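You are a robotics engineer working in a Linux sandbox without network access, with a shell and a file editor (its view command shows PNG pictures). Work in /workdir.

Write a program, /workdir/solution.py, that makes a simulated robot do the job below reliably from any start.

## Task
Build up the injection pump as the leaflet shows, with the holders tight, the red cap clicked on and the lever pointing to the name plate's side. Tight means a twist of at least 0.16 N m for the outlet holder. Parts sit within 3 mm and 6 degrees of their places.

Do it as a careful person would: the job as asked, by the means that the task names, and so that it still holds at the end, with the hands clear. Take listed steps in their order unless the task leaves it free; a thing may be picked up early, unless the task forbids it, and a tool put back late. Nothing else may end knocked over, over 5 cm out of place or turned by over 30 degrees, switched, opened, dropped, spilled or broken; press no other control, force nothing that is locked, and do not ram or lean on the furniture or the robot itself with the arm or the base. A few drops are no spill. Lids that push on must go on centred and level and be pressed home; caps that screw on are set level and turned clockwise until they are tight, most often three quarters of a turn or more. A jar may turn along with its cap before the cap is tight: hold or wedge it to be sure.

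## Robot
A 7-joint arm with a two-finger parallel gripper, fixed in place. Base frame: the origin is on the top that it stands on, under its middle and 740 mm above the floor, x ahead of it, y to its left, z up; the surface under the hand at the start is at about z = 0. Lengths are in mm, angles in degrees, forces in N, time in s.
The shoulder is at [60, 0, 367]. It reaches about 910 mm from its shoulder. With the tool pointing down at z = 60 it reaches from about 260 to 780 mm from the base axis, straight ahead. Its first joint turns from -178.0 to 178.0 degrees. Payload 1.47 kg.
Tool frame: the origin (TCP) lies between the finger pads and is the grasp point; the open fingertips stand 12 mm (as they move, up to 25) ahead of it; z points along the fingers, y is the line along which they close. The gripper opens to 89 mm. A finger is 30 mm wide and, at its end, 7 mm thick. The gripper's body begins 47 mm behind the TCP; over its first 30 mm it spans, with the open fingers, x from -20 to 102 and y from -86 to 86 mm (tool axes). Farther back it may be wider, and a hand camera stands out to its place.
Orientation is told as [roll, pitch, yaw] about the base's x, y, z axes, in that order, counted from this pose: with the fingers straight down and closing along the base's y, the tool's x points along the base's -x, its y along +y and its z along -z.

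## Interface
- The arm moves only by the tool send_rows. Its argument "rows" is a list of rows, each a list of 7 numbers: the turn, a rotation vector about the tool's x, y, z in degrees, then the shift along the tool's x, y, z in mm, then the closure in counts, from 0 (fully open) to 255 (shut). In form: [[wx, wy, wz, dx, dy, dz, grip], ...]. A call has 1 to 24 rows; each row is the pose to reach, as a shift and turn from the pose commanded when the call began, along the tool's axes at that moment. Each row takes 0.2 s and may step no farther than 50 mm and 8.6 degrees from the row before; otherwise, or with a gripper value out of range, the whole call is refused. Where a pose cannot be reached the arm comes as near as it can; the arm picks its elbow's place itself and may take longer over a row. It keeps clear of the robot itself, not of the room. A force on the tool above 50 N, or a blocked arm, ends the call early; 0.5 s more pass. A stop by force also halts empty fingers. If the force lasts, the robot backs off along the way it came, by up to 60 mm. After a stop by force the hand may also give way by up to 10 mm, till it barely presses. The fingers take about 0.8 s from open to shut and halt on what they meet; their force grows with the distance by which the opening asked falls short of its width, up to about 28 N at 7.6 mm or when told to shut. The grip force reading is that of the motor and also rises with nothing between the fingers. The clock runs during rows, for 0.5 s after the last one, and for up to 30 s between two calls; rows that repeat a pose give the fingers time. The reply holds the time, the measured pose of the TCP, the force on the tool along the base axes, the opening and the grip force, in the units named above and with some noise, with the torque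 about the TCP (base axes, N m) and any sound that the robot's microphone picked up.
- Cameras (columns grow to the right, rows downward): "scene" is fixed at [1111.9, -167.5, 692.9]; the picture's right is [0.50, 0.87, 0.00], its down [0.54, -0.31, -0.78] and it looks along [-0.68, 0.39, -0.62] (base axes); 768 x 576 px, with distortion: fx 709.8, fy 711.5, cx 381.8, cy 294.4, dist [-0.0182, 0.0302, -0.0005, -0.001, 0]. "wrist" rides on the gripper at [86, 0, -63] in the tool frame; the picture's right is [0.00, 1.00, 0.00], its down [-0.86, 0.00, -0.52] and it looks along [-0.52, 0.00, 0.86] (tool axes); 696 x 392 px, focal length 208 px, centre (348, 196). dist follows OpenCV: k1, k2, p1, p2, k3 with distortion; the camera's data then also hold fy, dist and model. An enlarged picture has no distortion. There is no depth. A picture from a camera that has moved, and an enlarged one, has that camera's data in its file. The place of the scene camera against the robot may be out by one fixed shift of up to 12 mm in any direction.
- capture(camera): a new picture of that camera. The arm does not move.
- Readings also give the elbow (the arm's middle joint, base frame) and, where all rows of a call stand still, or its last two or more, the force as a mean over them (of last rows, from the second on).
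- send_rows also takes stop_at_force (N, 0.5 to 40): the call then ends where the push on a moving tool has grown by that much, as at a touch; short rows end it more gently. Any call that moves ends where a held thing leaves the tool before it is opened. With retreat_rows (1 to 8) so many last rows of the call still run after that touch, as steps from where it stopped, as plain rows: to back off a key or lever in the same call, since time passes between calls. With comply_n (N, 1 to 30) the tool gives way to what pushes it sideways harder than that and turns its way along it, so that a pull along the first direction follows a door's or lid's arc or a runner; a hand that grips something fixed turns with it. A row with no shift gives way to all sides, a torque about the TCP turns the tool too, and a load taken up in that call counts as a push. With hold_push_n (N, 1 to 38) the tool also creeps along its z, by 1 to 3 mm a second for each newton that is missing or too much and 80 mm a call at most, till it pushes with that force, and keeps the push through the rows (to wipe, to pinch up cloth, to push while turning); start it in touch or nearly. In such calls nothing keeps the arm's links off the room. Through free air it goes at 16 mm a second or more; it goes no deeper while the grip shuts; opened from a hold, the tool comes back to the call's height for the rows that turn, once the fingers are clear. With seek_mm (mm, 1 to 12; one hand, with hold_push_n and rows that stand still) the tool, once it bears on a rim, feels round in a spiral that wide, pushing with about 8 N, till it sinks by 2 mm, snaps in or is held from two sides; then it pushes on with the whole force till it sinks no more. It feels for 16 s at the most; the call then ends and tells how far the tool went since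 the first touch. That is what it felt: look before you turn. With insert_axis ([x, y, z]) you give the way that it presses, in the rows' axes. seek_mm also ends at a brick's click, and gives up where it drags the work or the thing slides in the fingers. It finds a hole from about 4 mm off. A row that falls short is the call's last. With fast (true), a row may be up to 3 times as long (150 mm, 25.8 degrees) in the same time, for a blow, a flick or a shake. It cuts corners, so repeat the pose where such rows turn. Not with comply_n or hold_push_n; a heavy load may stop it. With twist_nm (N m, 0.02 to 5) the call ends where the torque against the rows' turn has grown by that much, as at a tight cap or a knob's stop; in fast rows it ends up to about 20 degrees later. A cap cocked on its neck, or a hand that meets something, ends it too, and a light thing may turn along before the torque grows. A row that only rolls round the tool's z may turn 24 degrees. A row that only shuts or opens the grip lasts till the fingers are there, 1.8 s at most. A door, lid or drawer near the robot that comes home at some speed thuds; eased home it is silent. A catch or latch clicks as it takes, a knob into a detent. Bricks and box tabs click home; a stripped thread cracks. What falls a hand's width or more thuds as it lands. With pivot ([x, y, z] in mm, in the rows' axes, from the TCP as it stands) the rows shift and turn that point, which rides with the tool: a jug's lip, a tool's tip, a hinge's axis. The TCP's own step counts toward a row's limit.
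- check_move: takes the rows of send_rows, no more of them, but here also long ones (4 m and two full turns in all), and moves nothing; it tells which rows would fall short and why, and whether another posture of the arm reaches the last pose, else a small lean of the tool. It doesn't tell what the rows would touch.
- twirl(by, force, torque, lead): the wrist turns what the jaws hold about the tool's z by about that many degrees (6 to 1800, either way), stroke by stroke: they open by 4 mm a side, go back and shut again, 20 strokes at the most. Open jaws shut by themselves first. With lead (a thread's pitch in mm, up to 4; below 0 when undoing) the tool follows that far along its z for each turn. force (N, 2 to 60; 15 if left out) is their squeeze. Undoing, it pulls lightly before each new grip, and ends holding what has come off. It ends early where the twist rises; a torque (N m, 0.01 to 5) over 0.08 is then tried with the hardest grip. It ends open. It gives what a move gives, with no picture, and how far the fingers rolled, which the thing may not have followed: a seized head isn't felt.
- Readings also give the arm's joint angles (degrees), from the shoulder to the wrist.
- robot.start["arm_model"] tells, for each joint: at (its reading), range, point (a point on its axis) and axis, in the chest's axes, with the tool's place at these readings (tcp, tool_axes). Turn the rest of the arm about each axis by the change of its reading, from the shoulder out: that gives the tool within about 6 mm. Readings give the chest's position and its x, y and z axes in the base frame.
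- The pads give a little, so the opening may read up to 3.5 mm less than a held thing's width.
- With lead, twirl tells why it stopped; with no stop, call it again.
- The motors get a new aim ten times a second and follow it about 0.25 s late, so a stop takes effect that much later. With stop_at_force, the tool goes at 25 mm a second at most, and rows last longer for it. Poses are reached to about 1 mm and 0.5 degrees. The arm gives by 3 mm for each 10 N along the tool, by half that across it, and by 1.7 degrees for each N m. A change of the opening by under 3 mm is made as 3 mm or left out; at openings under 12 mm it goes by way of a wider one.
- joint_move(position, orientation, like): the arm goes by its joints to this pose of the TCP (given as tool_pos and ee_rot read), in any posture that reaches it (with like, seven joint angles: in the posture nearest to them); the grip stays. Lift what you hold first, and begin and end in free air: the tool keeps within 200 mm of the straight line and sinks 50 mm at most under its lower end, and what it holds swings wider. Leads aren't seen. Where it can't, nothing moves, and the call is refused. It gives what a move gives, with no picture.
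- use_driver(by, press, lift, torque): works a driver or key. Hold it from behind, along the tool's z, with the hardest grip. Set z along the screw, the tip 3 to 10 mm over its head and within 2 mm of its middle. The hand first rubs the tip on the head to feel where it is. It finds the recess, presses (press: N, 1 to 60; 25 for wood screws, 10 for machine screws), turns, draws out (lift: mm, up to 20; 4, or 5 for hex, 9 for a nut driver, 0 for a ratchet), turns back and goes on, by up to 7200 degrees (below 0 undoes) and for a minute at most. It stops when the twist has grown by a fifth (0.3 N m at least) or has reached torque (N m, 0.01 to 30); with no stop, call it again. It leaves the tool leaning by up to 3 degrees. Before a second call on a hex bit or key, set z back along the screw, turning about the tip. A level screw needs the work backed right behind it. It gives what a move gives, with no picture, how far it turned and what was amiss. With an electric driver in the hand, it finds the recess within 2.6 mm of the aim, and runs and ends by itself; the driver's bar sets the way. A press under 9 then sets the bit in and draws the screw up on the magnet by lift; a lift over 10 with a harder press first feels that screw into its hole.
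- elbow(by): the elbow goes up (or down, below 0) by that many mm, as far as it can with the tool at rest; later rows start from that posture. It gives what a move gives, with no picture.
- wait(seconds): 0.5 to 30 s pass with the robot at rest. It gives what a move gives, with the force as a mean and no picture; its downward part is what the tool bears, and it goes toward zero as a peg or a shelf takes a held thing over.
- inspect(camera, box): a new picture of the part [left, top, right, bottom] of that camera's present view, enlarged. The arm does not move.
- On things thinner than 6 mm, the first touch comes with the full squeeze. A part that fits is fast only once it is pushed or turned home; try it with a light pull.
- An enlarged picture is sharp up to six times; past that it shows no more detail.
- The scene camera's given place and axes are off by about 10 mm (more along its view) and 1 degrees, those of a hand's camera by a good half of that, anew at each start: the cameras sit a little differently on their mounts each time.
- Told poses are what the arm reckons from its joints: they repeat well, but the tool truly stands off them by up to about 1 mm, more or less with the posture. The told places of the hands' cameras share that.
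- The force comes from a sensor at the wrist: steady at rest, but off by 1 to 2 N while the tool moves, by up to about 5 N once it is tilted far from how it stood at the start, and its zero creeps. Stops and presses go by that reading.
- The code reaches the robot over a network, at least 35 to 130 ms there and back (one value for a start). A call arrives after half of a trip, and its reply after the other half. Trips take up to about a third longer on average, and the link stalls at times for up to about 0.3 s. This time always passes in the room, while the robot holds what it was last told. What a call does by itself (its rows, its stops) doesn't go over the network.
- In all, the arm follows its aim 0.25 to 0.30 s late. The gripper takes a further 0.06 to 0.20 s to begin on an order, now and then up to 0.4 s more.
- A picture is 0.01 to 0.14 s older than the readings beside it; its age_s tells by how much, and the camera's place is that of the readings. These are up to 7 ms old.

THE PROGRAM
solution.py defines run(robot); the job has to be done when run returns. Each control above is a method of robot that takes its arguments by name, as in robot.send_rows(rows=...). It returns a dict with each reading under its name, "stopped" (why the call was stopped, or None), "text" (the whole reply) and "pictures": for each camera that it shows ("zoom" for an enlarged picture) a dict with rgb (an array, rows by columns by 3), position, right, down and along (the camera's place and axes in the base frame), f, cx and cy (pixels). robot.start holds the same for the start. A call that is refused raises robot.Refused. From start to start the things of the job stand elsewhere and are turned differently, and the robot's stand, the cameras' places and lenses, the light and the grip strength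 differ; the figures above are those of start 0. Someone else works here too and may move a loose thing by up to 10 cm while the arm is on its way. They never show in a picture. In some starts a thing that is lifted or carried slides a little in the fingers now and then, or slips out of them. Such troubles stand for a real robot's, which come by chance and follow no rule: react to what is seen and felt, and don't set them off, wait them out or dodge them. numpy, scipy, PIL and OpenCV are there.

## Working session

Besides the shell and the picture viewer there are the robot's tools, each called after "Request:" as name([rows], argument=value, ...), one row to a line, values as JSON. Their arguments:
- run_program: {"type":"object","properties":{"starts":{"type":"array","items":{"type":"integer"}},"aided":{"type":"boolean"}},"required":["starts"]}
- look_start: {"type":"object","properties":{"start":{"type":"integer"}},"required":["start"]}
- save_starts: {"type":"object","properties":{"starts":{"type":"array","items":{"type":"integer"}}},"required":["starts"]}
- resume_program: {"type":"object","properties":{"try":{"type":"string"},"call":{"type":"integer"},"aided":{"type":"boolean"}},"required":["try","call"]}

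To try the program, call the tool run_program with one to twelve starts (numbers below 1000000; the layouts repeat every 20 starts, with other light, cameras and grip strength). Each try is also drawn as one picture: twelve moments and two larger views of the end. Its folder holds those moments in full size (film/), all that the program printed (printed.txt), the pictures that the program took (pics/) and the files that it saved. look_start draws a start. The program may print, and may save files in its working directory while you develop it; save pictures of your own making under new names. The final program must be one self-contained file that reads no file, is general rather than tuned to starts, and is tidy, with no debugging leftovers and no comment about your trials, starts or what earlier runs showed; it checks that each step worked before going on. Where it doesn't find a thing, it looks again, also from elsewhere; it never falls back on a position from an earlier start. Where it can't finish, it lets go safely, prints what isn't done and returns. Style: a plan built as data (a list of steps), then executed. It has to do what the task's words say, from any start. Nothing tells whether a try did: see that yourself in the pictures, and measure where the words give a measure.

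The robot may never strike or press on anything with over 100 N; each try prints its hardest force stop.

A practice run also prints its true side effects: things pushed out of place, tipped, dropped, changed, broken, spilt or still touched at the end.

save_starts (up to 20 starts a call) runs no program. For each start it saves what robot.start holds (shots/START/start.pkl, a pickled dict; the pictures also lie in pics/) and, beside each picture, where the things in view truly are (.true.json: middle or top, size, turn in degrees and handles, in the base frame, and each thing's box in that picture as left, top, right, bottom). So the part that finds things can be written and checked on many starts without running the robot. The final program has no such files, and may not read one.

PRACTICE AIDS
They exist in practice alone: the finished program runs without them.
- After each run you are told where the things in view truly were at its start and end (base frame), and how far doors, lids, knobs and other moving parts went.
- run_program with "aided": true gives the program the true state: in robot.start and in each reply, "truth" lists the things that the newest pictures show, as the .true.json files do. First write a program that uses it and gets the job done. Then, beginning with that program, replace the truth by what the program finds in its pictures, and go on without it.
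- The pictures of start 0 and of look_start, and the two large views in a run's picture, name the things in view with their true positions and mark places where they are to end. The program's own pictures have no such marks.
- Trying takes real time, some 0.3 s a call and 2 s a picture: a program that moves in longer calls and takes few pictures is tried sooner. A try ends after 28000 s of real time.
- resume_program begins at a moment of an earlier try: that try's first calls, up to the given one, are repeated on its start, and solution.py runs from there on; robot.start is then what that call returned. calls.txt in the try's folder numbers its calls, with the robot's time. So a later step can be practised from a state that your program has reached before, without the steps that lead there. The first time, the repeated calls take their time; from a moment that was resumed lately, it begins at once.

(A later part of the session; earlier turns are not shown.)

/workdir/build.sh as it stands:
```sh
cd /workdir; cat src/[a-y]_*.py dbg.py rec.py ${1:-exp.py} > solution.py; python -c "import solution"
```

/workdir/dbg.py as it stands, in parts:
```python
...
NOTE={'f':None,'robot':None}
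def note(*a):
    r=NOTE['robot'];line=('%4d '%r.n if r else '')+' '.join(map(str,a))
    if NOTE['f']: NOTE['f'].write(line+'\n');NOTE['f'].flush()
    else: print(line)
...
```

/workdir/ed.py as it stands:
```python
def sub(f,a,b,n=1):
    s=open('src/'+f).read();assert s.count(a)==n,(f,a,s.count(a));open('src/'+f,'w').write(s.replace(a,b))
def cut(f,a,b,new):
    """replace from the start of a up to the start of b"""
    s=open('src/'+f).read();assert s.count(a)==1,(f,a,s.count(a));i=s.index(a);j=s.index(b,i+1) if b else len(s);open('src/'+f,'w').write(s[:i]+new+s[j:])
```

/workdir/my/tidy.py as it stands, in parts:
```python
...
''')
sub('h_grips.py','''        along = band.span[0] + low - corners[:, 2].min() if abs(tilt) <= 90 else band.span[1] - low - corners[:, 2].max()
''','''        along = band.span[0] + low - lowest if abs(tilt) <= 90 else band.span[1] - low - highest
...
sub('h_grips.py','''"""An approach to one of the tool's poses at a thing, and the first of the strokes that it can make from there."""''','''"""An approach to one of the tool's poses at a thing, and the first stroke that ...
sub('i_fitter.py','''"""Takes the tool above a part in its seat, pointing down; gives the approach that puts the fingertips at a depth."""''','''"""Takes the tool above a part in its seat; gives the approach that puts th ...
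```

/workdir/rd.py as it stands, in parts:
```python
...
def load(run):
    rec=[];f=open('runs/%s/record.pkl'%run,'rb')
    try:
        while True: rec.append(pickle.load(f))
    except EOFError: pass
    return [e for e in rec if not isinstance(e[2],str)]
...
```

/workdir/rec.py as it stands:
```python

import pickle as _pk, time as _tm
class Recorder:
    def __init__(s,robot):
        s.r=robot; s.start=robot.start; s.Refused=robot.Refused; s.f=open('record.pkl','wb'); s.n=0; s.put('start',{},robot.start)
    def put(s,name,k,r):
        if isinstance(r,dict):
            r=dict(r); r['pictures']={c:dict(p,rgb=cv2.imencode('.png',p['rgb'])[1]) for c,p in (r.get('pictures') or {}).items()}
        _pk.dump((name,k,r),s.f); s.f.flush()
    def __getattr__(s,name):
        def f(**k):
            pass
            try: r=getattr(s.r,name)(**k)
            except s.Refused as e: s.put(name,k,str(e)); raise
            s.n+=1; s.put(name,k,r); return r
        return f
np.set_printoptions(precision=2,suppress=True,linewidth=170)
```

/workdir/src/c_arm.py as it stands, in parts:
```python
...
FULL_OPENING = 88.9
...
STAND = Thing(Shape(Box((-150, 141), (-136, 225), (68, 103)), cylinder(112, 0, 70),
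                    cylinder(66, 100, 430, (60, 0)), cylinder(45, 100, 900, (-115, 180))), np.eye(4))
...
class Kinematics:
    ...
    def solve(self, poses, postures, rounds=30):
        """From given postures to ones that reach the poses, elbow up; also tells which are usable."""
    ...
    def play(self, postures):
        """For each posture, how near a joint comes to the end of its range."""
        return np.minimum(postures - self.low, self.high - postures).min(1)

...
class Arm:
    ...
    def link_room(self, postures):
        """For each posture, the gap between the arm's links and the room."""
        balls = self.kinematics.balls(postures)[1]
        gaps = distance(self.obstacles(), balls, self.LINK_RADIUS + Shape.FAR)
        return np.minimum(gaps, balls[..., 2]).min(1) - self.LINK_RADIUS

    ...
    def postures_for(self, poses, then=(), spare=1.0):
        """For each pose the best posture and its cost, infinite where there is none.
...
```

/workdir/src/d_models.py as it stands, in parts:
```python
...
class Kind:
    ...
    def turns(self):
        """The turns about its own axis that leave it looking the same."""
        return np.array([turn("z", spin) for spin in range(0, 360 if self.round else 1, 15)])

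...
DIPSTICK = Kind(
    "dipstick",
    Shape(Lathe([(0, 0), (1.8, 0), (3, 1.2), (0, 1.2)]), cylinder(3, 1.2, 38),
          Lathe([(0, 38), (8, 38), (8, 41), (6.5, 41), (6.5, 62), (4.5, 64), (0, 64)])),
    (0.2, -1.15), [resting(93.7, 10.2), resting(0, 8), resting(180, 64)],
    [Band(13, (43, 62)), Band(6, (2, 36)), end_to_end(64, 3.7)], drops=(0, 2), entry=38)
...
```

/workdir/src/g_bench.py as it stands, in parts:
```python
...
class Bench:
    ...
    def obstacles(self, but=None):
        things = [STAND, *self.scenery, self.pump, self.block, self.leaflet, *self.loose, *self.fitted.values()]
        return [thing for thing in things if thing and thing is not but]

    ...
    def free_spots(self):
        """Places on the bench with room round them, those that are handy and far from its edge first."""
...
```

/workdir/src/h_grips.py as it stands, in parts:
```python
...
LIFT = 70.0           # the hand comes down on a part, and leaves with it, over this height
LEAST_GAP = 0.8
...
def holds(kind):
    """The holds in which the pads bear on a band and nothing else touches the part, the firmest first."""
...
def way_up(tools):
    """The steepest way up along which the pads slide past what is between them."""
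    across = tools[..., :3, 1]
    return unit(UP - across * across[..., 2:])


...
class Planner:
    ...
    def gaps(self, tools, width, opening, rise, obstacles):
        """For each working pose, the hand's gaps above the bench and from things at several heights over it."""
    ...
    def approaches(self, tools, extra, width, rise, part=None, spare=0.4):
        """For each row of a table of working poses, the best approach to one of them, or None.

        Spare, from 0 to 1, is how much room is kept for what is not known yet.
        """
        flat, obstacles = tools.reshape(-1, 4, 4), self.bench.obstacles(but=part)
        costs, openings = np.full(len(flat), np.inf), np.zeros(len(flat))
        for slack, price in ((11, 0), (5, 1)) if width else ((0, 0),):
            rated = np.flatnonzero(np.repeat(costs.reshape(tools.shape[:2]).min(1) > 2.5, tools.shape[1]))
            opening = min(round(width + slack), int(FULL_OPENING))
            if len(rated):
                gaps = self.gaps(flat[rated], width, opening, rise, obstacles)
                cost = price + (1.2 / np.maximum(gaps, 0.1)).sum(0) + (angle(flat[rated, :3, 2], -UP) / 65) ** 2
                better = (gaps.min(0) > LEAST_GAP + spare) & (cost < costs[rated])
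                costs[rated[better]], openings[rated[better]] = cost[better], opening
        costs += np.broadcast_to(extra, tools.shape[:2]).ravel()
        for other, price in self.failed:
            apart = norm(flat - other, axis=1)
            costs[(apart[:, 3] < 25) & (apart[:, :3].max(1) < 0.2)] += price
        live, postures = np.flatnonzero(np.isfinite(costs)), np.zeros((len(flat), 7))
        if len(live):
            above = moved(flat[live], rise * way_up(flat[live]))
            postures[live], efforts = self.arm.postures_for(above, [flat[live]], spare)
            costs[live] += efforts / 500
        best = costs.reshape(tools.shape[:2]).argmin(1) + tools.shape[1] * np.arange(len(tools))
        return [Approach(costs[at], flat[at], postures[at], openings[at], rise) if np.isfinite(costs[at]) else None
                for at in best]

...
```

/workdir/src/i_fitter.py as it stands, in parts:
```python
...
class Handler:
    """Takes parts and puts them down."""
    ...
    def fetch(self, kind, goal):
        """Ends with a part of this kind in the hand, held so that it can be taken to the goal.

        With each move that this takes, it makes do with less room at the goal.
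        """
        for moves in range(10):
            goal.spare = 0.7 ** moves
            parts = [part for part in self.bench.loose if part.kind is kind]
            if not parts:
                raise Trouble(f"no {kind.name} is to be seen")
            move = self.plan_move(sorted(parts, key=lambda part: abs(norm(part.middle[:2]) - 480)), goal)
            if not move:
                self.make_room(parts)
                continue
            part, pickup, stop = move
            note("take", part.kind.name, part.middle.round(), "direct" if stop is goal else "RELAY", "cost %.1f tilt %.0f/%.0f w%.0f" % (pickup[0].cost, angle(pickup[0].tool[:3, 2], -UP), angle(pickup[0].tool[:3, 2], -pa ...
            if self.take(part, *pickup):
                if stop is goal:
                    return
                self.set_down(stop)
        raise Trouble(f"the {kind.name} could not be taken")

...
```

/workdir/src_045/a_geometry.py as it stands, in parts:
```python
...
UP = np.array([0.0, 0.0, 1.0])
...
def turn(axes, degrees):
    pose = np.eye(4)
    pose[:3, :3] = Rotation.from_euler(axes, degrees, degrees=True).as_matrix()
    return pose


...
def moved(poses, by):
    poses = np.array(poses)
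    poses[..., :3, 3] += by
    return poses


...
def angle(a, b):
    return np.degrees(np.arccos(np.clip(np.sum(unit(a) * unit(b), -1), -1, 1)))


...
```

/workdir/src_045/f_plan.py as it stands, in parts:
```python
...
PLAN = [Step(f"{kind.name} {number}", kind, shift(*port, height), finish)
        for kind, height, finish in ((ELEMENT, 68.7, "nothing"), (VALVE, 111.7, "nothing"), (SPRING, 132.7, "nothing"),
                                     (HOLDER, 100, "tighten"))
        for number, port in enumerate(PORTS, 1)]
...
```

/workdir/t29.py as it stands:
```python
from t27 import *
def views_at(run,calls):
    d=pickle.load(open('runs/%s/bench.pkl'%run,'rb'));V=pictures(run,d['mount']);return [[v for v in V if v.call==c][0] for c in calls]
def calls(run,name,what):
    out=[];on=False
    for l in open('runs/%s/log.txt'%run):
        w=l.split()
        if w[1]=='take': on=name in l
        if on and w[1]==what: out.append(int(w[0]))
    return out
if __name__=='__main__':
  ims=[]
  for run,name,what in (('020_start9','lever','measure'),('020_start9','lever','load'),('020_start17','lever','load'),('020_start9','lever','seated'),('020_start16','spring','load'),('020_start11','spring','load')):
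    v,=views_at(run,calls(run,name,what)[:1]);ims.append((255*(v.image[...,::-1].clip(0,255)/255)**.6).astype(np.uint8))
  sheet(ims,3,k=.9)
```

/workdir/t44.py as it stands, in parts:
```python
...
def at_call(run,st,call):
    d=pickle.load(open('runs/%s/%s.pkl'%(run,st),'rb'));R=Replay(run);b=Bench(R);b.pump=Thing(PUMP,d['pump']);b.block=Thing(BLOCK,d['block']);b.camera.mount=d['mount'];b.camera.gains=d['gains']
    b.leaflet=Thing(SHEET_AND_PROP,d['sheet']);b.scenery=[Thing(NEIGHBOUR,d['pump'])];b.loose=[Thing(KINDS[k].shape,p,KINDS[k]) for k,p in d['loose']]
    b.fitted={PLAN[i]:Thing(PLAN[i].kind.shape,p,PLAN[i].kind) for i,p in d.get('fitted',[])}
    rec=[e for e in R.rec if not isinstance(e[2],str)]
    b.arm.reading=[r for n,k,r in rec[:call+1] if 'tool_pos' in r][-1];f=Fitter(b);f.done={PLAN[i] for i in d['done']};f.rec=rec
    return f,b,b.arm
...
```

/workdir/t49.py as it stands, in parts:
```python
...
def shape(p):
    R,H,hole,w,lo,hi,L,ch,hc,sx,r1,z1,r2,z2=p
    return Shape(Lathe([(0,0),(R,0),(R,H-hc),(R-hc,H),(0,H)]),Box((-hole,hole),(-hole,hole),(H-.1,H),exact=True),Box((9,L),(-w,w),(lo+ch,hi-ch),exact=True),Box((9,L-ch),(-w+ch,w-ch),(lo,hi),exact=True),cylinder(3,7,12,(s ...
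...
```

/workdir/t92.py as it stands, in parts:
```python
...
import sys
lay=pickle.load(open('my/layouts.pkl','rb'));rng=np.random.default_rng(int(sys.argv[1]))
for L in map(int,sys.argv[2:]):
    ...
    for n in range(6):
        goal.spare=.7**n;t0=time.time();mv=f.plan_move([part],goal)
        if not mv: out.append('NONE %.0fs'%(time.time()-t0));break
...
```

```bash
cd /workdir; cat > t93.py <<'E'
from t44 import *
import sys
lay=pickle.load(open('my/layouts.pkl','rb'))
run,st=lay[10];f,b,a=at_call(run,'state%d'%st,st);kind=DIPSTICK;seat=b.pump.pose@PLAN[-1].seat;b.loose=[]
names={b.pump:'P',b.block:'B',b.leaflet:'L',STAND:'S',b.scenery[0]:'N'}
pose=moved(kind.rests[0],next(b.free_spots()))
H=[h for h in holds(kind) if h.width==13];tools=np.array([h.tool for h in H])
free=(f.planner.gaps((pose@kind.turns@tools[:,None]).reshape(-1,4,4),13,18,LIFT,[])[0].reshape(len(H),-1)).max(1)
for h,fr in zip(H,free):
    if fr>1.2 and h.tool[2,3]>64 and angle(h.tool[:3,2],-UP)<50 and h.tool[2,0]<0:
        print('hold',round(angle(h.tool[:3,2],-UP)),h.tool[:3,3].round(1),'free %.1f'%fr)
        for s in (60,68,75,82,90,97,270,285,300,315,330):
            T=(seat@turn('z',s)@h.tool)[None];A=moved(T,60*way_up(T))
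            g=f.planner.gaps(T,13,18,60,b.obstacles())[:,0]
            seeds=a.kinematics.seeds(A)[0];q,ok=a.kinematics.solve(np.repeat(A,9,0),seeds)
            q2,ok2=a.kinematics.solve(np.repeat(T,9,0),q,12);ok&=ok2
            o=''
            if ok.any():
                lr=np.minimum(a.link_room(q),a.link_room(q2));pl=np.minimum(a.kinematics.play(q),a.kinematics.play(q2));i=np.where(ok,lr,-99).argmax();o='link %.1f play %.1f %s'%(lr[i],pl[i],q2[i].round())
            else: o='no ik; play %.1f %s'%(a.kinematics.play(q2).max(),q2[a.kinematics.play(q2).argmax()].round())
            print('  ',s,g.round(1),o)
print(a.kinematics.low,a.kinematics.high)
E
OMP_NUM_THREADS=1 python t93.py
```

```text
hold 30 [-20.6   0.   66.4] free 1.6
   60 [64.7 -1.   0.   0.   0.   0.   0. ] link 9.6 play 0.1 [  47.   25.   51.  147. -139.   18.  -58.]
   68 [64.7 -1.   0.   0.   0.   0.   0. ] link 28.6 play 4.0 [  30.   37.   61.  148. -135.   22.  -82.]
   75 [64.7 -1.   0.   0.   0.   0.   0. ] link 30.0 play 6.0 [  25.   42.   62.  148. -133.   20.  -97.]
   82 [64.7 -1.   0.   0.   0.   0.   0. ] link 30.0 play 8.3 [  24.   44.   60.  146. -131.   16. -108.]
   90 [64.7 -1.   0.   0.   0.   0.   0. ] link 30.0 play 0.8 [ 119.   30.  -34.  152.  -61.  -42. -161.]
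   97 [64.7 -1.   0.   0.   0.   0.   0. ] link 15.4 play 20.7 [105.  15.   1. 146. 109.  18.  38.]
   270 [64.7 -1.   0.   0.   0.   0.   0. ] link -5.9 play 50.2 [113.  36.   2. 108. -12.  65. -13.]
   285 [64.7 -1.   0.   0.   0.   0.   0. ] link -21.5 play 47.1 [116.  33.   2. 112. -19.  62. -19.]
   300 [64.7 -1.   0.   0.   0.   0.   0. ] link -33.4 play 44.5 [118.  31.   2. 118. -26.  57. -26.]
   315 [64.7 -1.   0.   0.   0.   0.   0. ] link -43.6 play 42.7 [120.  27.   1. 124. -34.  51. -31.]
   330 [64.7 -1.   0.   0.   0.   0.   0. ] link -8.8 play 5.7 [118.  50.  17. 100. 131. -59. 152.]
hold 30 [-20.6   0.   68.4] free 1.5
   60 [66.7  1.   1.   8.3 15.  16.5 16.5] link -71.3 play 4.3 [ 76.  28.  41. 161.  32. -40. 152.]
   68 [66.7  1.   1.   7.  14.  18.7 20.2] link 28.6 play 4.1 [  30.   36.   61.  148. -135.   21.  -82.]
   75 [66.7  1.   1.   5.4 11.8 16.8 18.3] link 30.0 play 6.1 [  25.   42.   62.  148. -133.   19.  -96.]
   82 [66.7  1.   1.   3.9  9.2 14.4 16.8] link 30.0 play 8.4 [  24.   43.   60.  146. -131.   15. -108.]
   90 [66.7  1.   1.   2.   7.5  8.5 15.8] link 30.0 play 0.6 [ 118.   29.  -33.  152.  -62.  -41. -161.]
   97 [66.7 -0.8  0.   0.   0.   0.   0. ] link 15.4 play 20.6 [106.  14.   1. 146. 109.  18.  38.]
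   270 [66.7  1.   1.   2.   7.5  8.5 15.8] link -6.3 play 50.2 [113.  35.   2. 108. -12.  66. -13.]
   285 [66.7  1.   1.   5.4 11.8 16.8 18.3] link -21.7 play 47.1 [116.  33.   2. 112. -19.  62. -20.]
   300 [66.7  1.   1.   8.3 15.  21.  22.3] link -33.4 play 44.5 [118.  30.   2. 118. -26.  57. -26.]
   315 [66.7  1.   1.  10.1 16.4 23.1 24.3] link -43.7 play 42.6 [120.  27.   1. 124. -34.  51. -32.]
   330 [66.7  1.   1.  12.6 18.1 26.4 27.4] link -9.1 play 5.5 [118.  50.  18. 100. 131. -59. 152.]
hold 30 [-20.6   0.   71.4] free 1.3
   60 [69.7  4.   4.   9.1 16.5 16.5 16.5] link -71.3 play 0.4 [ 75.  27.  41. 161.  32. -39. 152.]
   68 [69.7  4.   4.   8.5 15.6 18.8 20.2] link 28.6 play 4.4 [  30.   35.   61.  148. -135.   20.  -81.]
   75 [69.7  3.5  4.   6.6 13.9 16.9 18.3] link 30.0 play 6.4 [  25.   40.   62.  148. -133.   18.  -95.]
   82 [69.7  2.6  4.   4.6 11.7 15.5 16.8] link 30.0 play 8.7 [  24.   42.   60.  146. -130.   14. -107.]
   90 [69.7  2.   4.   2.   7.5 10.2 15.8] link 30.0 play 0.4 [ 116.   28.  -32.  153.  -62.  -40. -162.]
   97 [69.7 -0.8  0.   0.   0.   0.   0. ] link 15.5 play 20.3 [106.  14.   0. 147. 108.  18.  39.]
   270 [69.7  2.   4.   2.   7.5 10.2 15.8] link -6.8 play 50.2 [113.  35.   2. 108. -12.  66. -13.]
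   285 [69.7  3.5  4.   6.6 13.9 16.9 18.3] link -22.1 play 47.1 [116.  33.   2. 112. -19.  62. -20.]
   300 [69.7  4.   4.   9.1 17.  21.  22.5] link -33.3 play 44.5 [119.  30.   2. 118. -26.  57. -26.]
   315 [69.7  4.   4.  10.6 18.8 23.1 24.6] link -43.9 play 42.6 [120.  27.   1. 124. -34.  52. -32.]
   330 [69.7  4.   4.  13.  20.4 26.4 27.5] link -9.8 play 5.2 [118.  49.  18. 100. 132. -59. 152.]
hold 45 [-23.5   0.   65.5] free 1.2
   60 [57.9 -5.2  0.   0.   0.   0.   0. ] link -70.8 play 1.7 [ 144.   46.  -31.  164.   -5.  -68. -152.]
   68 [57.9 -1.   0.   0.   0.   0.   0. ] link -24.0 play 2.2 [ 72.  45.  30. 164.   3. -67. 151.]
   75 [57.9 -1.   0.   0.   0.   0.   0. ] link 0.1 play 2.3 [ 68.  43.  26. 164.  -9. -62. 149.]
   82 [57.9 -1.   0.   0.   0.   0.   0. ] no ik; play -6.9 [ 129.   50.  -38.  157.  -37.  -77. -165.]
   90 [57.9 -1.   0.   0.   0.   0.   0. ] link 20.2 play 6.3 [ 99.  15.  -1. 152. 133.  35.  14.]
   97 [57.9 -1.   0.   0.   0.   0.   0. ] link 30.0 play 18.0 [ 97.  16.  -2. 151. 121.  37.  17.]
   270 [57.9 -9.   0.   0.   0.   0.   0. ] link 4.9 play 47.8 [115.  48.   2.  90. -14.  86. -11.]
   285 [57.9 -9.   0.   0.   0.   0.   0. ] link -19.1 play 43.5 [119.  45.   2.  96. -21.  81. -17.]
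   300 [57.9 -1.   0.   0.   0.   0.   0. ] link -43.2 play 39.8 [123.  41.   2. 104. -29.  75. -22.]
   315 [57.9 -1.   0.   0.   0.   0.   0. ] link -65.1 play 36.8 [126.  36.   2. 114. -38.  67. -25.]
   330 [57.9 -1.   0.   0.   0.   0.   0. ] link -80.0 play 33.4 [130.  31.   0. 123. -48.  59. -27.]
hold 30 [-22.1   0.   66.4] free 3.1
   60 [64.7 -1.   0.   0.   0.   0.   0. ] link -71.5 play 0.1 [ 76.  29.  41. 161.  31. -40. 152.]
   68 [64.7 -1.   0.   0.   0.   0.   0. ] link 28.3 play 3.9 [  29.   37.   61.  149. -135.   22.  -82.]
   75 [64.7 -1.   0.   0.   0.   0.   0. ] link 30.0 play 5.9 [  24.   43.   62.  148. -133.   20.  -97.]
   82 [64.7 -1.   0.   0.   0.   0.   0. ] link 30.0 play 8.3 [  24.   44.   60.  146. -131.   16. -108.]
   90 [64.7 -1.   0.   0.   0.   0.   0. ] link 30.0 play 0.6 [ 119.   30.  -34.  152.  -61.  -42. -161.]
   97 [64.7 -1.   0.   0.   0.   0.   0. ] link 16.1 play 20.5 [105.  15.   1. 146. 109.  18.  37.]
   270 [64.7 -1.   0.   0.   0.   0.   0. ] link -5.9 play 50.1 [113.  36.   2. 108. -12.  66. -13.]
   285 [64.7 -1.   0.   0.   0.   0.   0. ] link -21.8 play 47.0 [116.  34.   2. 112. -19.  62. -19.]
   300 [64.7 -1.   0.   0.   0.   0.   0. ] link -33.9 play 44.4 [119.  31.   2. 117. -26.  57. -26.]
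   315 [64.7 -1.   0.   0.   0.   0.   0. ] link -44.3 play 42.5 [121.  27.   1. 124. -34.  51. -31.]
   330 [64.7 -1.   0.   0.   0.   0.   0. ] link -9.2 play 5.6 [118.  50.  17. 100. 131. -59. 152.]
hold 30 [-22.1   0.   68.4] free 3.0
   60 [66.7  1.   1.   8.9 15.4 15.4 15.4] link -71.6 play 3.9 [ 76.  28.  41. 162.  32. -40. 152.]
   68 [66.7  1.   1.   7.5 14.5 19.7 21.1] link 28.3 play 4.0 [  29.   37.   61.  149. -135.   21.  -82.]
   75 [66.7  1.   1.   5.7 12.6 17.6 19.1] link 30.0 play 6.0 [  25.   42.   62.  148. -133.   20.  -96.]
   82 [66.7  1.   1.   4.1  9.7 15.8 17.3] link 30.0 play 8.4 [  24.   43.   60.  146. -131.   15. -108.]
   90 [66.7  1.   1.   2.   7.6  9.7 16. ] link 30.0 play 0.4 [ 118.   29.  -33.  153.  -62.  -41. -162.]
   97 [66.7 -0.7  0.   0.   0.   0.   0. ] link 16.1 play 20.3 [105.  14.   1. 147. 109.  18.  38.]
   270 [66.7  1.   1.   2.   7.6  9.7 16. ] link -6.3 play 50.1 [113.  36.   2. 108. -12.  66. -13.]
   285 [66.7  1.   1.   5.7 12.6 17.6 19.1] link -22.0 play 47.0 [116.  33.   2. 112. -19.  62. -20.]
   300 [66.7  1.   1.   8.9 15.6 21.9 23.2] link -33.9 play 44.4 [119.  30.   2. 117. -26.  57. -26.]
   315 [66.7  1.   1.  11.2 17.1 24.3 25.5] link -44.4 play 42.5 [121.  27.   1. 124. -34.  51. -32.]
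   330 [66.7  1.   1.  13.  19.  27.5 27.5] link -9.5 play 5.4 [118.  50.  18. 100. 132. -59. 152.]
hold 30 [-22.1   0.   71.4] free 2.8
   60 [69.7  4.   4.   9.8 15.4 15.4 15.4] no ik; play 10.0 [ 75.  27.  42. 162.  32. -39. 152.]
   68 [69.7  4.   4.   9.  16.1 19.7 21.1] link 28.3 play 4.3 [  29.   35.   62.  149. -135.   20.  -81.]
   75 [69.7  3.9  4.   6.9 14.4 17.7 19.1] link 30.0 play 6.3 [  25.   40.   62.  148. -133.   19.  -96.]
   82 [69.7  2.8  4.   4.8 12.1 16.  17.3] link 30.0 play 8.7 [  24.   42.   60.  146. -130.   14. -107.]
   90 [69.7  2.   4.   2.   8.8 11.2 16. ] link 30.0 play 0.2 [ 116.   28.  -32.  153.  -62.  -40. -162.]
   97 [69.7 -0.7  0.   0.   0.   0.   0. ] link 16.1 play 20.1 [106.  14.   0. 147. 108.  18.  39.]
   270 [69.7  2.   4.   2.   8.8 11.2 16. ] link -6.8 play 50.1 [113.  35.   2. 108. -12.  66. -13.]
   285 [69.7  3.9  4.   6.9 14.4 17.7 19.1] link -22.4 play 47.0 [116.  33.   2. 112. -19.  62. -20.]
   300 [69.7  4.   4.   9.8 17.5 21.9 23.4] link -33.9 play 44.4 [119.  30.   2. 118. -26.  58. -26.]
   315 [69.7  4.   4.  11.6 19.5 24.3 25.8] link -44.6 play 42.4 [121.  27.   1. 124. -34.  52. -32.]
   330 [69.7  4.   4.  14.3 21.2 27.5 27.5] link -10.1 play 5.1 [118.  49.  18. 100. 132. -59. 152.]
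[-163. -106.  -75.    5. -139.  -70. -162.] [163. 108.  75. 173. 139. 153. 162.]
```

```bash
cd /workdir; python - <<'E'
from ed import *
cut('h_grips.py','        flat, obstacles = tools.reshape(-1, 4, 4), self.bench','        best = costs.reshape','''        flat, obstacles = tools.reshape(-1, 4, 4), self.bench.obstacles(but=part)
        above, costs = moved(flat, rise * way_up(flat)), np.full(len(flat), np.inf)
        openings, efforts, postures = np.zeros(len(flat)), np.zeros(len(flat)), np.zeros((len(flat), 7))
        for slack, price in ((11, 0), (5, 1)) if width else ((0, 0),):
            wanting = np.repeat(costs.reshape(tools.shape[:2]).min(1) > 2.5, tools.shape[1])
            rated, opening = np.flatnonzero(wanting & np.isfinite(efforts)), min(round(width + slack), int(FULL_OPENING))
            if not len(rated):
                break
            gaps = self.gaps(flat[rated], width, opening, rise, obstacles)
            cost = price + (1.2 / np.maximum(gaps, 0.1)).sum(0) + (angle(flat[rated, :3, 2], -UP) / 65) ** 2
            better = (gaps.min(0) > LEAST_GAP + spare) & (cost < costs[rated])
            if len(live := rated[better]):
                postures[live], efforts[live] = self.arm.postures_for(above[live], [flat[live]], spare)
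                costs[live], openings[live] = np.where(np.isfinite(efforts[live]), cost[better], np.inf), opening
        costs += efforts / 500 + np.broadcast_to(extra, tools.shape[:2]).ravel()
        for other, price in self.failed:
            apart = norm(flat - other, axis=1)
            costs[(apart[:, 3] < 25) & (apart[:, :3].max(1) < 0.2)] += price
''')
sub('i_fitter.py','0.7 ** moves','0.8 ** moves')
E
sed -i 's/goal.spare=.7\*\*n/goal.spare=.8**n/' t92.py; sh build.sh; export OMP_NUM_THREADS=1; (timeout 560 python t92.py 1 10 2 5 8 0 15 9 16 > my/t92a.txt 2>&1 &) ; timeout 560 python t92.py 2 19 13 3 6 11 18 10 19 > my/t92b.txt 2>&1; sleep 10; cat my/t92?.txt
```

```text
10 direct 15s tilt 30 w13 drop 0 cost 3.0
2 direct 8s tilt 30 w13 drop -0 cost 1.3
5 relay->94 d0 16s | direct 10s tilt 45 w13 drop 2 cost 2.2
8 direct 8s tilt 30 w13 drop 0 cost 1.3
0 direct 9s tilt 30 w13 drop 2 cost 1.9
15 direct 9s tilt 30 w13 drop 0 cost 1.4
9 direct 10s tilt 30 w13 drop -0 cost 1.3
16 relay->94 d0 13s | direct 9s tilt 30 w13 drop -0 cost 1.3
19 relay->94 d0 17s | direct 13s tilt 30 w13 drop 0 cost 2.9
13 direct 9s tilt 30 w13 drop -0 cost 1.4
3 direct 8s tilt 30 w13 drop -0 cost 1.3
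6 direct 10s tilt 30 w13 drop -0 cost 1.3
11 direct 7s tilt 30 w13 drop -0 cost 1.3
18 relay->94 d0 13s | direct 11s tilt 45 w13 drop 2 cost 2.1
10 relay->94 d0 15s | direct 13s tilt 30 w13 drop 0 cost 3.0
19 relay->94 d0 14s | direct 14s tilt 30 w13 drop 0 cost 2.9
```

```bash
cd /workdir; cat > exp.py <<'E'
_run=run
def run(robot):
    import time
    robot=Recorder(robot);NOTE.update(f=open('log.txt','w'),robot=robot);t0=time.time();old=Handler.plan_move
    def plan_move(self,*a):
        if time.time()-t0>3600: raise RuntimeError('wall clock')
        t=time.time();r=old(self,*a)
        if time.time()-t>40: note('SLOW plan %.0f s'%(time.time()-t))
        return r
    Handler.plan_move=plan_move
    _run(robot)
    note('wall %.0f s'%(time.time()-t0))
E
sh build.sh; cp -r src src_047
```

```text
(no output)
```

Request:
run_program(starts=[430,439,426,427,428,429,431,432,433,434,435,436])

```text
start 430: the program ran to its end; ended at 1454 s after 696 calls; force stops 0; side effects: none; picture: runs/047_start430/film.png
truly, at the start (base frame, mm): pumping element middle [254.0, 526.0, 26.0], turned -141.0 degrees; delivery valve middle [219.0, 669.0, 53.0], turned 49.0 degrees; delivery spring middle [257.0, 637.0, 57.0], turned 49.0 degrees; pumping element middle [305.0, 346.0, 26.0], turned -101.0 degrees; delivery valve middle [252.0, 707.0, 53.0], turned 49.0 degrees; delivery spring middle [290.0, 675.0, 57.0], turned 49.0 degrees; pumping element middle [141.0, 650.0, 26.0], turned -157.0 degrees; delivery valve middle [284.0, 745.0, 53.0], turned 49.0 degrees; delivery spring middle [322.0, 713.0, 57.0], turned 49.0 degrees; dipstick middle [362.0, 732.0, 8.0], turned 58.0 degrees; speed lever middle [221.0, 431.0, 8.0], turned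 -50.0 degrees; outlet holder middle [72.0, 366.0, 17.0], turned 64.0 degrees; outlet holder middle [179.0, 305.0, 17.0], turned 111.0 degrees; outlet holder middle [431.0, 526.0, 17.0], turned 39.0 degrees; breather cap middle [-127.0, 326.0, 10.0], turned 150.0 degrees; pump nut middle [-173.0, 251.0, 90.0], turned 45.0 degrees
truly, at the end (base frame, mm): dipstick middle [-68.0, 391.0, 60.0], turned 127.0 degrees; speed lever middle [129.0, 533.0, 79.0], turned 46.0 degrees; outlet holder middle [-30.0, 429.0, 133.0], turned -45.0 degrees; outlet holder middle [11.0, 470.0, 133.0], turned -28.0 degrees; outlet holder middle [52.0, 511.0, 133.0], turned 32.0 degrees; breather cap middle [87.0, 575.0, 81.0], turned -137.0 degrees; pump parts block middle [246.0, 664.0, 27.0], turned 49.0 degrees; leaflet middle [-120.0, 685.0, 133.0], turned 54.0 degrees; pump end plate middle [-216.0, 209.0, 81.0], turned 45.0 degrees
The pump is built up.

start 439: the program ran to its end; ended at 1508 s after 682 calls; force stops 0; side effects: none; picture: runs/047_start439/film.png
truly, at the start (base frame, mm): pumping element middle [334.0, 458.0, 26.0], turned 57.0 degrees; delivery valve middle [178.0, 673.0, 53.0], turned 41.0 degrees; delivery spring middle [211.0, 635.0, 57.0], turned 41.0 degrees; pumping element middle [361.0, 585.0, 26.0], turned 109.0 degrees; delivery valve middle [216.0, 705.0, 53.0], turned 41.0 degrees; delivery spring middle [248.0, 668.0, 57.0], turned 41.0 degrees; pumping element middle [293.0, 791.0, 26.0], turned -144.0 degrees; delivery valve middle [254.0, 738.0, 53.0], turned 41.0 degrees; delivery spring middle [286.0, 700.0, 57.0], turned 41.0 degrees; dipstick middle [61.0, 331.0, 9.0], turned -18.0 degrees; speed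 lever middle [126.0, 388.0, 8.0], turned 22.0 degrees; outlet holder middle [145.0, 590.0, 17.0], turned -30.0 degrees; outlet holder middle [4.0, 282.0, 17.0], turned 28.0 degrees; outlet holder middle [18.0, 587.0, 17.0], turned 30.0 degrees; breather cap middle [176.0, 427.0, 10.0], turned -2.0 degrees; leaflet middle [-108.0, 723.0, 133.0], turned 48.0 degrees
truly, at the end (base frame, mm): dipstick middle [-69.0, 391.0, 60.0], turned 41.0 degrees; speed lever middle [129.0, 533.0, 79.0], turned 45.0 degrees; outlet holder middle [52.0, 511.0, 133.0], turned 18.0 degrees; outlet holder middle [-30.0, 429.0, 133.0], turned 122.0 degrees; outlet holder middle [11.0, 470.0, 133.0], turned -12.0 degrees; breather cap middle [87.0, 575.0, 81.0], turned -45.0 degrees; pump parts block middle [232.0, 686.0, 27.0], turned 41.0 degrees; leaflet middle [-108.0, 723.0, 133.0], turned 48.0 degrees
The pump is built up.

start 426: the program ran to its end; ended at 3424 s after 1785 calls; force stops 6, the hardest at 87 N; side effects: fip holder1 is still touched; picture: runs/047_start426/film.png
truly, at the start (base frame, mm): pumping element middle [642.0, -51.0, 26.0], turned 165.0 degrees; delivery valve middle [601.0, -173.0, 53.0], turned -47.0 degrees; delivery spring middle [564.0, -206.0, 57.0], turned -47.0 degrees; pumping element middle [471.0, -206.0, 26.0], turned 109.0 degrees; delivery valve middle [635.0, -209.0, 53.0], turned -47.0 degrees; delivery spring middle [598.0, -243.0, 57.0], turned -47.0 degrees; pumping element middle [796.0, -109.0, 26.0], turned 49.0 degrees; delivery valve middle [669.0, -246.0, 53.0], turned -47.0 degrees; delivery spring middle [632.0, -280.0, 57.0], turned -47.0 degrees; dipstick middle [563.0, -91.0, 8.0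], turned 139.0 degrees; speed lever middle [305.0, -11.0, 8.0], turned -17.0 degrees; outlet holder middle [321.0, -245.0, 17.0], turned -153.0 degrees; outlet holder middle [439.0, -328.0, 17.0], turned -180.0 degrees; outlet holder middle [415.0, -88.0, 17.0], turned -170.0 degrees; breather cap middle [354.0, -45.0, 10.0], turned -121.0 degrees; leaflet middle [616.0, 173.0, 133.0], turned -43.0 degrees
truly, at the end (base frame, mm): speed lever middle [498.0, -94.0, 79.0], turned -44.0 degrees; outlet holder middle [476.0, -16.0, 133.0], turned -28.0 degrees; outlet holder middle [435.0, 25.0, 133.0], turned -120.0 degrees; outlet holder middle [394.0, 66.0, 134.0], turned 46.0 degrees; breather cap middle [540.0, -52.0, 81.0], turned 29.0 degrees; leaflet middle [616.0, 173.0, 133.0], turned -43.0 degrees; pump nut middle [216.0, 209.0, 90.0], turned -45.0 degrees; pump parts block middle [617.0, -226.0, 27.0], turned -47.0 degrees; pump end plate middle [173.0, 251.0, 81.0], turned -45.0 degrees; pump nut middle [131.0, 293.0, 90.0], turned -45.0 degrees
delivery valve 1: the part did not come up with the hand
outlet holder 3: the part did not come up with the hand
dipstick: the part did not come up with the hand
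dipstick: the dipstick could not be taken
dipstick: the arm was stopped on its way: the force on the tool passed its limit at 56 N (the readings are from after the stop); the commanded pose is now the measured one
pumping element 1: the arm was stopped on its way: the force on the tool passed its limit at 72 N (the readings are from after the stop); the commanded pose is now the measured one
pumping element 1: the arm was stopped on its way: the force on the tool passed its limit at 69 N (the readings are from after the stop); the commanded pose is now the measured one
pumping element 1: the arm was stopped on its way: the force on the tool passed its limit at 82 N (the readings are from after the stop); the commanded pose is now the measured one
pumping element 1: no pumping element is to be seen
pumping element 1: the arm was stopped on its way: the force on the tool passed its limit at 87 N (the readings are from after the stop); the commanded pose is now the measured one
pumping element 1: the arm was stopped on its way: the force on the tool passed its limit at 61 N (the readings are from after the stop); the commanded pose is now the measured one
Not done: pumping element 1, pumping element 2, pumping element 3, delivery valve 1, delivery valve 2, delivery valve 3, delivery spring 1, delivery spring 2, delivery spring 3, outlet holder 1, outlet holder 2, outlet holder 3, lever, dipstick.

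start 427: the program ran to its end; ended at 1464 s after 668 calls; force stops 0; side effects: none; picture: runs/047_start427/film.png
truly, at the start (base frame, mm): pumping element middle [658.0, 111.0, 26.0], turned -56.0 degrees; delivery valve middle [640.0, 325.0, 53.0], turned 0.0 degrees; delivery spring middle [640.0, 275.0, 57.0], turned 0.0 degrees; pumping element middle [637.0, 171.0, 26.0], turned -105.0 degrees; delivery valve middle [690.0, 325.0, 53.0], turned 0.0 degrees; delivery spring middle [690.0, 275.0, 57.0], turned 0.0 degrees; pumping element middle [736.0, 483.0, 26.0], turned 174.0 degrees; delivery valve middle [740.0, 325.0, 53.0], turned 0.0 degrees; delivery spring middle [740.0, 275.0, 57.0], turned 0.0 degrees; dipstick middle [420.0, 218.0, 8.0], turned -89.0 degrees; speed lever middle [535.0, 85.0, 8.0], turned -149.0 degrees; outlet holder middle [285.0, 230.0, 17.0], turned -38.0 degrees; outlet holder middle [282.0, 135.0, 17.0], turned 32.0 degrees; outlet holder middle [384.0, 142.0, 17.0], turned -111.0 degrees; breather cap middle [493.0, 214.0, 10.0], turned -18.0 degrees
truly, at the end (base frame, mm): dipstick middle [278.0, 325.0, 60.0], turned 5.0 degrees; speed lever middle [518.0, 285.0, 79.0], turned 1.0 degrees; outlet holder middle [390.0, 325.0, 133.0], turned -85.0 degrees; outlet holder middle [448.0, 325.0, 133.0], turned -58.0 degrees; outlet holder middle [332.0, 325.0, 133.0], turned -90.0 degrees; breather cap middle [518.0, 345.0, 81.0], turned -2.0 degrees; leaflet middle [449.0, 527.0, 133.0], turned 1.0 degrees; pump parts block middle [690.0, 300.0, 27.0], turned 0.0 degrees; pump nut middle [105.0, 300.0, 90.0], turned 0.0 degrees
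dipstick: the part is not in the hand
The pump is built up.

start 428: the program ran to its end; ended at 1459 s after 702 calls; force stops 0; side effects: none; picture: runs/047_start428/film.png
truly, at the start (base frame, mm): pumping element middle [531.0, 327.0, 26.0], turned 155.0 degrees; delivery valve middle [590.0, 275.0, 53.0], turned 0.0 degrees; delivery spring middle [590.0, 225.0, 57.0], turned 0.0 degrees; pumping element middle [727.0, 390.0, 26.0], turned 35.0 degrees; delivery valve middle [640.0, 275.0, 53.0], turned 0.0 degrees; delivery spring middle [640.0, 225.0, 57.0], turned 0.0 degrees; pumping element middle [719.0, 85.0, 26.0], turned -130.0 degrees; delivery valve middle [690.0, 275.0, 53.0], turned 0.0 degrees; delivery spring middle [690.0, 225.0, 57.0], turned 0.0 degrees; dipstick middle [576.0, 151.0, 40.0], turned 54.0 degrees; speed lever middle [521.0, 121.0, 8.0], turned 9.0 degrees; outlet holder middle [396.0, 156.0, 17.0], turned -17.0 degrees; outlet holder middle [298.0, 193.0, 17.0], turned -110.0 degrees; outlet holder middle [403.0, 12.0, 17.0], turned -135.0 degrees; breather cap middle [332.0, 78.0, 10.0], turned 101.0 degrees; leaflet middle [384.0, 475.0, 133.0], turned 1.0 degrees
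truly, at the end (base frame, mm): dipstick middle [228.0, 275.0, 60.0], turned -154.0 degrees; speed lever middle [468.0, 235.0, 79.0], turned -1.0 degrees; outlet holder middle [282.0, 275.0, 133.0], turned -90.0 degrees; outlet holder middle [398.0, 275.0, 133.0], turned -99.0 degrees; outlet holder middle [340.0, 275.0, 133.0], turned -73.0 degrees; breather cap middle [468.0, 295.0, 81.0], turned -155.0 degrees; leaflet middle [384.0, 475.0, 133.0], turned 1.0 degrees; pump parts block middle [640.0, 250.0, 27.0], turned 0.0 degrees; pump nut middle [55.0, 250.0, 90.0], turned 0.0 degrees
outlet holder 1: the part cannot be put in place as it is held
outlet holder 1: the part cannot be put in place as it is held
The pump is built up.

start 429: the program ran to its end; ended at 2063 s after 1016 calls; force stops 0; side effects: none; picture: runs/047_start429/film.png
truly, at the start (base frame, mm): pumping element middle [411.0, -65.0, 26.0], turned 116.0 degrees; delivery valve middle [609.0, -210.0, 53.0], turned -45.0 degrees; delivery spring middle [574.0, -245.0, 57.0], turned -45.0 degrees; pumping element middle [785.0, -174.0, 26.0], turned -83.0 degrees; delivery valve middle [645.0, -245.0, 53.0], turned -45.0 degrees; delivery spring middle [609.0, -280.0, 57.0], turned -45.0 degrees; pumping element middle [514.0, -233.0, 26.0], turned 30.0 degrees; delivery valve middle [680.0, -280.0, 53.0], turned -45.0 degrees; delivery spring middle [645.0, -315.0, 57.0], turned -45.0 degrees; dipstick middle [382.0, -180.0, 8.0], turned -17.0 degrees; speed lever middle [436.0, -334.0, 8.0], turned -116.0 degrees; outlet holder middle [312.0, -103.0, 17.0], turned -162.0 degrees; outlet holder middle [264.0, 31.0, 17.0], turned -50.0 degrees; outlet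 holder middle [412.0, -255.0, 17.0], turned 55.0 degrees; breather cap middle [606.0, -93.0, 10.0], turned -25.0 degrees; pump nut middle [216.0, 209.0, 90.0], turned -45.0 degrees
truly, at the end (base frame, mm): dipstick middle [356.0, 104.0, 60.0], turned 40.0 degrees; speed lever middle [498.0, -94.0, 79.0], turned -42.0 degrees; outlet holder middle [435.0, 25.0, 133.0], turned -117.0 degrees; outlet holder middle [476.0, -16.0, 133.0], turned -105.0 degrees; outlet holder middle [394.0, 66.0, 133.0], turned 43.0 degrees; breather cap middle [540.0, -52.0, 81.0], turned 36.0 degrees; leaflet middle [679.0, 139.0, 133.0], turned -46.0 degrees; pump parts block middle [627.0, -263.0, 27.0], turned -45.0 degrees
outlet holder 1: the part did not come up with the hand
dipstick: no dipstick is to be seen
dipstick: the arm was stopped on its way: the held thing left the tool; the commanded pose is now the measured one
The pump is built up.

start 431: the program ran to its end; ended at 1443 s after 678 calls; force stops 0; side effects: none; picture: runs/047_start431/film.png
truly, at the start (base frame, mm): pumping element middle [205.0, 165.0, 26.0], turned -1.0 degrees; delivery valve middle [518.0, 335.0, 53.0], turned 6.0 degrees; delivery spring middle [523.0, 285.0, 57.0], turned 6.0 degrees; pumping element middle [386.0, 221.0, 26.0], turned -57.0 degrees; delivery valve middle [568.0, 340.0, 53.0], turned 6.0 degrees; delivery spring middle [573.0, 291.0, 57.0], turned 6.0 degrees; pumping element middle [695.0, 320.0, 26.0], turned 178.0 degrees; delivery valve middle [617.0, 346.0, 53.0], turned 6.0 degrees; delivery spring middle [623.0, 296.0, 57.0], turned 6.0 degrees; dipstick middle [557.0, 140.0, 8.0], turned 159.0 degrees; speed lever middle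 [496.0, 61.0, 8.0], turned 165.0 degrees; outlet holder middle [410.0, 98.0, 17.0], turned 39.0 degrees; outlet holder middle [201.0, 76.0, 17.0], turned 168.0 degrees; outlet holder middle [167.0, 250.0, 17.0], turned 158.0 degrees; breather cap middle [298.0, 195.0, 10.0], turned -1.0 degrees; leaflet middle [432.0, 560.0, 133.0], turned -8.0 degrees
truly, at the end (base frame, mm): dipstick middle [178.0, 325.0, 60.0], turned 71.0 degrees; speed lever middle [419.0, 285.0, 79.0], turned 3.0 degrees; outlet holder middle [232.0, 325.0, 133.0], turned 106.0 degrees; outlet holder middle [290.0, 325.0, 133.0], turned -118.0 degrees; outlet holder middle [348.0, 325.0, 133.0], turned -6.0 degrees; breather cap middle [418.0, 345.0, 81.0], turned 118.0 degrees; pump parts block middle [570.0, 316.0, 27.0], turned 6.0 degrees; leaflet middle [432.0, 560.0, 133.0], turned -8.0 degrees; pump nut middle [5.0, 300.0, 90.0], turned 0.0 degrees
delivery spring 3: the arm was stopped on its way: the held thing left the tool; the commanded pose is now the measured one
The pump is built up.

start 432: the program ran to its end; ended at 1561 s after 760 calls; force stops 0; side effects: none; picture: runs/047_start432/film.png
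truly, at the start (base frame, mm): pumping element middle [701.0, 344.0, 26.0], turned -11.0 degrees; delivery valve middle [540.0, 325.0, 53.0], turned 0.0 degrees; delivery spring middle [540.0, 275.0, 57.0], turned 0.0 degrees; pumping element middle [403.0, 172.0, 26.0], turned -121.0 degrees; delivery valve middle [590.0, 325.0, 53.0], turned 0.0 degrees; delivery spring middle [590.0, 275.0, 57.0], turned 0.0 degrees; pumping element middle [622.0, 120.0, 26.0], turned -130.0 degrees; delivery valve middle [640.0, 325.0, 53.0], turned 0.0 degrees; delivery spring middle [640.0, 275.0, 57.0], turned 0.0 degrees; dipstick middle [696.0, 398.0, 8.0], turned 33.0 degrees; speed lever middle [475.0, 193.0, 8.0], turned -5.0 degrees; outlet holder middle [180.0, 92.0, 17.0], turned -49.0 degrees; outlet holder middle [306.0, 112.0, 17.0], turned -31.0 degrees; outlet holder middle [250.0, 201.0, 17.0], turned -155.0 degrees; breather cap middle [478.0, 372.0, 10.0], turned 128.0 degrees; pump parts block middle [590.0, 300.0, 27.0], turned 0.0 degrees
truly, at the end (base frame, mm): dipstick middle [178.0, 325.0, 60.0], turned 47.0 degrees; speed lever middle [418.0, 285.0, 79.0], turned -1.0 degrees; outlet holder middle [348.0, 325.0, 133.0], turned -14.0 degrees; outlet holder middle [232.0, 325.0, 133.0], turned -82.0 degrees; outlet holder middle [290.0, 325.0, 133.0], turned -87.0 degrees; breather cap middle [418.0, 345.0, 81.0], turned -173.0 degrees; pump parts block middle [590.0, 300.0, 27.0], turned 0.0 degrees; leaflet middle [315.0, 559.0, 133.0], turned 3.0 degrees; pump nut middle [5.0, 300.0, 90.0], turned 0.0 degrees
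dipstick: no dipstick is to be seen
The pump is built up.

start 433: the program ran to its end; ended at 1325 s after 613 calls; force stops 0; side effects: none; picture: runs/047_start433/film.png
truly, at the start (base frame, mm): pumping element middle [388.0, 46.0, 26.0], turned -118.0 degrees; delivery valve middle [540.0, 275.0, 53.0], turned 0.0 degrees; delivery spring middle [540.0, 225.0, 57.0], turned 0.0 degrees; pumping element middle [488.0, 310.0, 26.0], turned 167.0 degrees; delivery valve middle [590.0, 275.0, 53.0], turned 0.0 degrees; delivery spring middle [590.0, 225.0, 57.0], turned 0.0 degrees; pumping element middle [646.0, 460.0, 26.0], turned -46.0 degrees; delivery valve middle [640.0, 275.0, 53.0], turned 0.0 degrees; delivery spring middle [640.0, 225.0, 57.0], turned 0.0 degrees; dipstick middle [709.0, 329.0, 8.0], turned -176.0 degrees; speed lever middle [309.0, 94.0, 8.0], turned 174.0 degrees; outlet holder middle [408.0, 148.0, 17.0], turned -153.0 degrees; outlet holder middle [239.0, 91.0, 17.0], turned -85.0 degrees; outlet holder middle [562.0, 78.0, 17.0], turned -162.0 degrees; breather cap middle [353.0, 351.0, 10.0], turned 177.0 degrees; leaflet middle [373.0, 514.0, 133.0], turned 6.0 degrees
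truly, at the end (base frame, mm): dipstick middle [178.0, 275.0, 60.0], turned 71.0 degrees; speed lever middle [418.0, 235.0, 79.0], turned 0.0 degrees; outlet holder middle [232.0, 275.0, 133.0], turned 152.0 degrees; outlet holder middle [348.0, 275.0, 133.0], turned -44.0 degrees; outlet holder middle [290.0, 275.0, 133.0], turned -73.0 degrees; breather cap middle [418.0, 295.0, 81.0], turned 134.0 degrees; pump parts block middle [590.0, 250.0, 27.0], turned 0.0 degrees; leaflet middle [373.0, 514.0, 133.0], turned 6.0 degrees; pump nut middle [5.0, 250.0, 90.0], turned 0.0 degrees
The pump is built up.

start 434: the program ran to its end; ended at 1430 s after 629 calls; force stops 0; side effects: none; picture: runs/047_start434/film.png
truly, at the start (base frame, mm): pumping element middle [498.0, 219.0, 26.0], turned -65.0 degrees; delivery valve middle [616.0, 342.0, 53.0], turned -5.0 degrees; delivery spring middle [612.0, 292.0, 57.0], turned -5.0 degrees; pumping element middle [778.0, 293.0, 26.0], turned -96.0 degrees; delivery valve middle [666.0, 337.0, 53.0], turned -5.0 degrees; delivery spring middle [661.0, 287.0, 57.0], turned -5.0 degrees; pumping element middle [678.0, 56.0, 26.0], turned -62.0 degrees; delivery valve middle [716.0, 333.0, 53.0], turned -5.0 degrees; delivery spring middle [711.0, 283.0, 57.0], turned -5.0 degrees; dipstick middle [588.0, 206.0, 8.0], turned -82.0 degrees; speed lever middle [343.0, 227.0, 8.0], turned -115.0 degrees; outlet holder middle [481.0, 128.0, 17.0], turned -88.0 degrees; outlet holder middle [317.0, 154.0, 17.0], turned -18.0 degrees; outlet holder middle [596.0, 39.0, 17.0], turned 83.0 degrees; breather cap middle [437.0, 212.0, 10.0], turned 132.0 degrees; leaflet middle [424.0, 561.0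, 133.0], turned -4.0 degrees
truly, at the end (base frame, mm): dipstick middle [278.0, 325.0, 60.0], turned 153.0 degrees; speed lever middle [518.0, 285.0, 79.0], turned 0.0 degrees; outlet holder middle [332.0, 325.0, 133.0], turned -164.0 degrees; outlet holder middle [448.0, 325.0, 133.0], turned -59.0 degrees; outlet holder middle [390.0, 325.0, 133.0], turned -75.0 degrees; breather cap middle [518.0, 345.0, 81.0], turned -78.0 degrees; pump parts block middle [664.0, 312.0, 27.0], turned -5.0 degrees; leaflet middle [424.0, 561.0, 133.0], turned -4.0 degrees
The pump is built up.

start 435: the program ran to its end; ended at 1287 s after 603 calls; force stops 0; side effects: none; picture: runs/047_start435/film.png
truly, at the start (base frame, mm): pumping element middle [242.0, -451.0, 26.0], turned -126.0 degrees; delivery valve middle [325.0, -590.0, 53.0], turned -90.0 degrees; delivery spring middle [275.0, -590.0, 57.0], turned -90.0 degrees; pumping element middle [288.0, -531.0, 26.0], turned -100.0 degrees; delivery valve middle [325.0, -640.0, 53.0], turned -90.0 degrees; delivery spring middle [275.0, -640.0, 57.0], turned -90.0 degrees; pumping element middle [471.0, -723.0, 26.0], turned 85.0 degrees; delivery valve middle [325.0, -690.0, 53.0], turned -90.0 degrees; delivery spring middle [275.0, -690.0, 57.0], turned -90.0 degrees; dipstick middle [161.0, -702.0, 8.0], turned -115.0 degrees; speed lever middle [161.0, -629.0, 8.0], turned 5.0 degrees; outlet holder middle [224.0, -241.0, 17.0], turned -138.0 degrees; outlet holder middle [152.0, -249.0, 17.0], turned 36.0 degrees; outlet holder middle [169.0, -393.0, 17.0], turned 132.0 degrees; breather cap middle [110.0, -562.0, 10.0], turned 7.0 degrees
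truly, at the end (base frame, mm): dipstick middle [325.0, -228.0, 60.0], turned -19.0 degrees; speed lever middle [285.0, -468.0, 79.0], turned -90.0 degrees; outlet holder middle [325.0, -340.0, 133.0], turned -161.0 degrees; outlet holder middle [325.0, -398.0, 133.0], turned -145.0 degrees; outlet holder middle [325.0, -282.0, 133.0], turned -176.0 degrees; breather cap middle [345.0, -468.0, 81.0], turned -68.0 degrees; leaflet middle [549.0, -449.0, 133.0], turned -86.0 degrees; pump parts block middle [300.0, -640.0, 27.0], turned -90.0 degrees; pump nut middle [300.0, -55.0, 90.0], turned -90.0 degrees
The pump is built up.

start 436: the program ran to its end; ended at 1349 s after 613 calls; force stops 0; side effects: none; picture: runs/047_start436/film.png
truly, at the start (base frame, mm): pumping element middle [698.0, 313.0, 26.0], turned 73.0 degrees; delivery valve middle [540.0, 325.0, 53.0], turned 0.0 degrees; delivery spring middle [540.0, 275.0, 57.0], turned 0.0 degrees; pumping element middle [502.0, 426.0, 26.0], turned 154.0 degrees; delivery valve middle [590.0, 325.0, 53.0], turned 0.0 degrees; delivery spring middle [590.0, 275.0, 57.0], turned 0.0 degrees; pumping element middle [294.0, 415.0, 26.0], turned 167.0 degrees; delivery valve middle [640.0, 325.0, 53.0], turned 0.0 degrees; delivery spring middle [640.0, 275.0, 57.0], turned 0.0 degrees; dipstick middle [656.0, 456.0, 8.0], turned -124.0 degrees; speed lever middle [434.0, 92.0, 8.0], turned -82.0 degrees; outlet holder middle [242.0, 72.0, 17.0], turned -27.0 degrees; outlet holder middle [303.0, 194.0, 17.0], turned 117.0 degrees; outlet holder middle [516.0, 45.0, 17.0], turned 179.0 degrees; breather cap middle [378.0, 215.0, 10.0], turned -34.0 degrees; pump nut middle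 [5.0, 300.0, 90.0], turned 0.0 degrees
truly, at the end (base frame, mm): dipstick middle [178.0, 325.0, 60.0], turned 72.0 degrees; speed lever middle [418.0, 285.0, 79.0], turned 1.0 degrees; outlet holder middle [348.0, 325.0, 133.0], turned -29.0 degrees; outlet holder middle [290.0, 325.0, 133.0], turned -83.0 degrees; outlet holder middle [232.0, 325.0, 133.0], turned -83.0 degrees; breather cap middle [418.0, 345.0, 81.0], turned 130.0 degrees; pump parts block middle [590.0, 300.0, 27.0], turned 0.0 degrees; leaflet middle [374.0, 588.0, 133.0], turned -3.0 degrees
The pump is built up.
```

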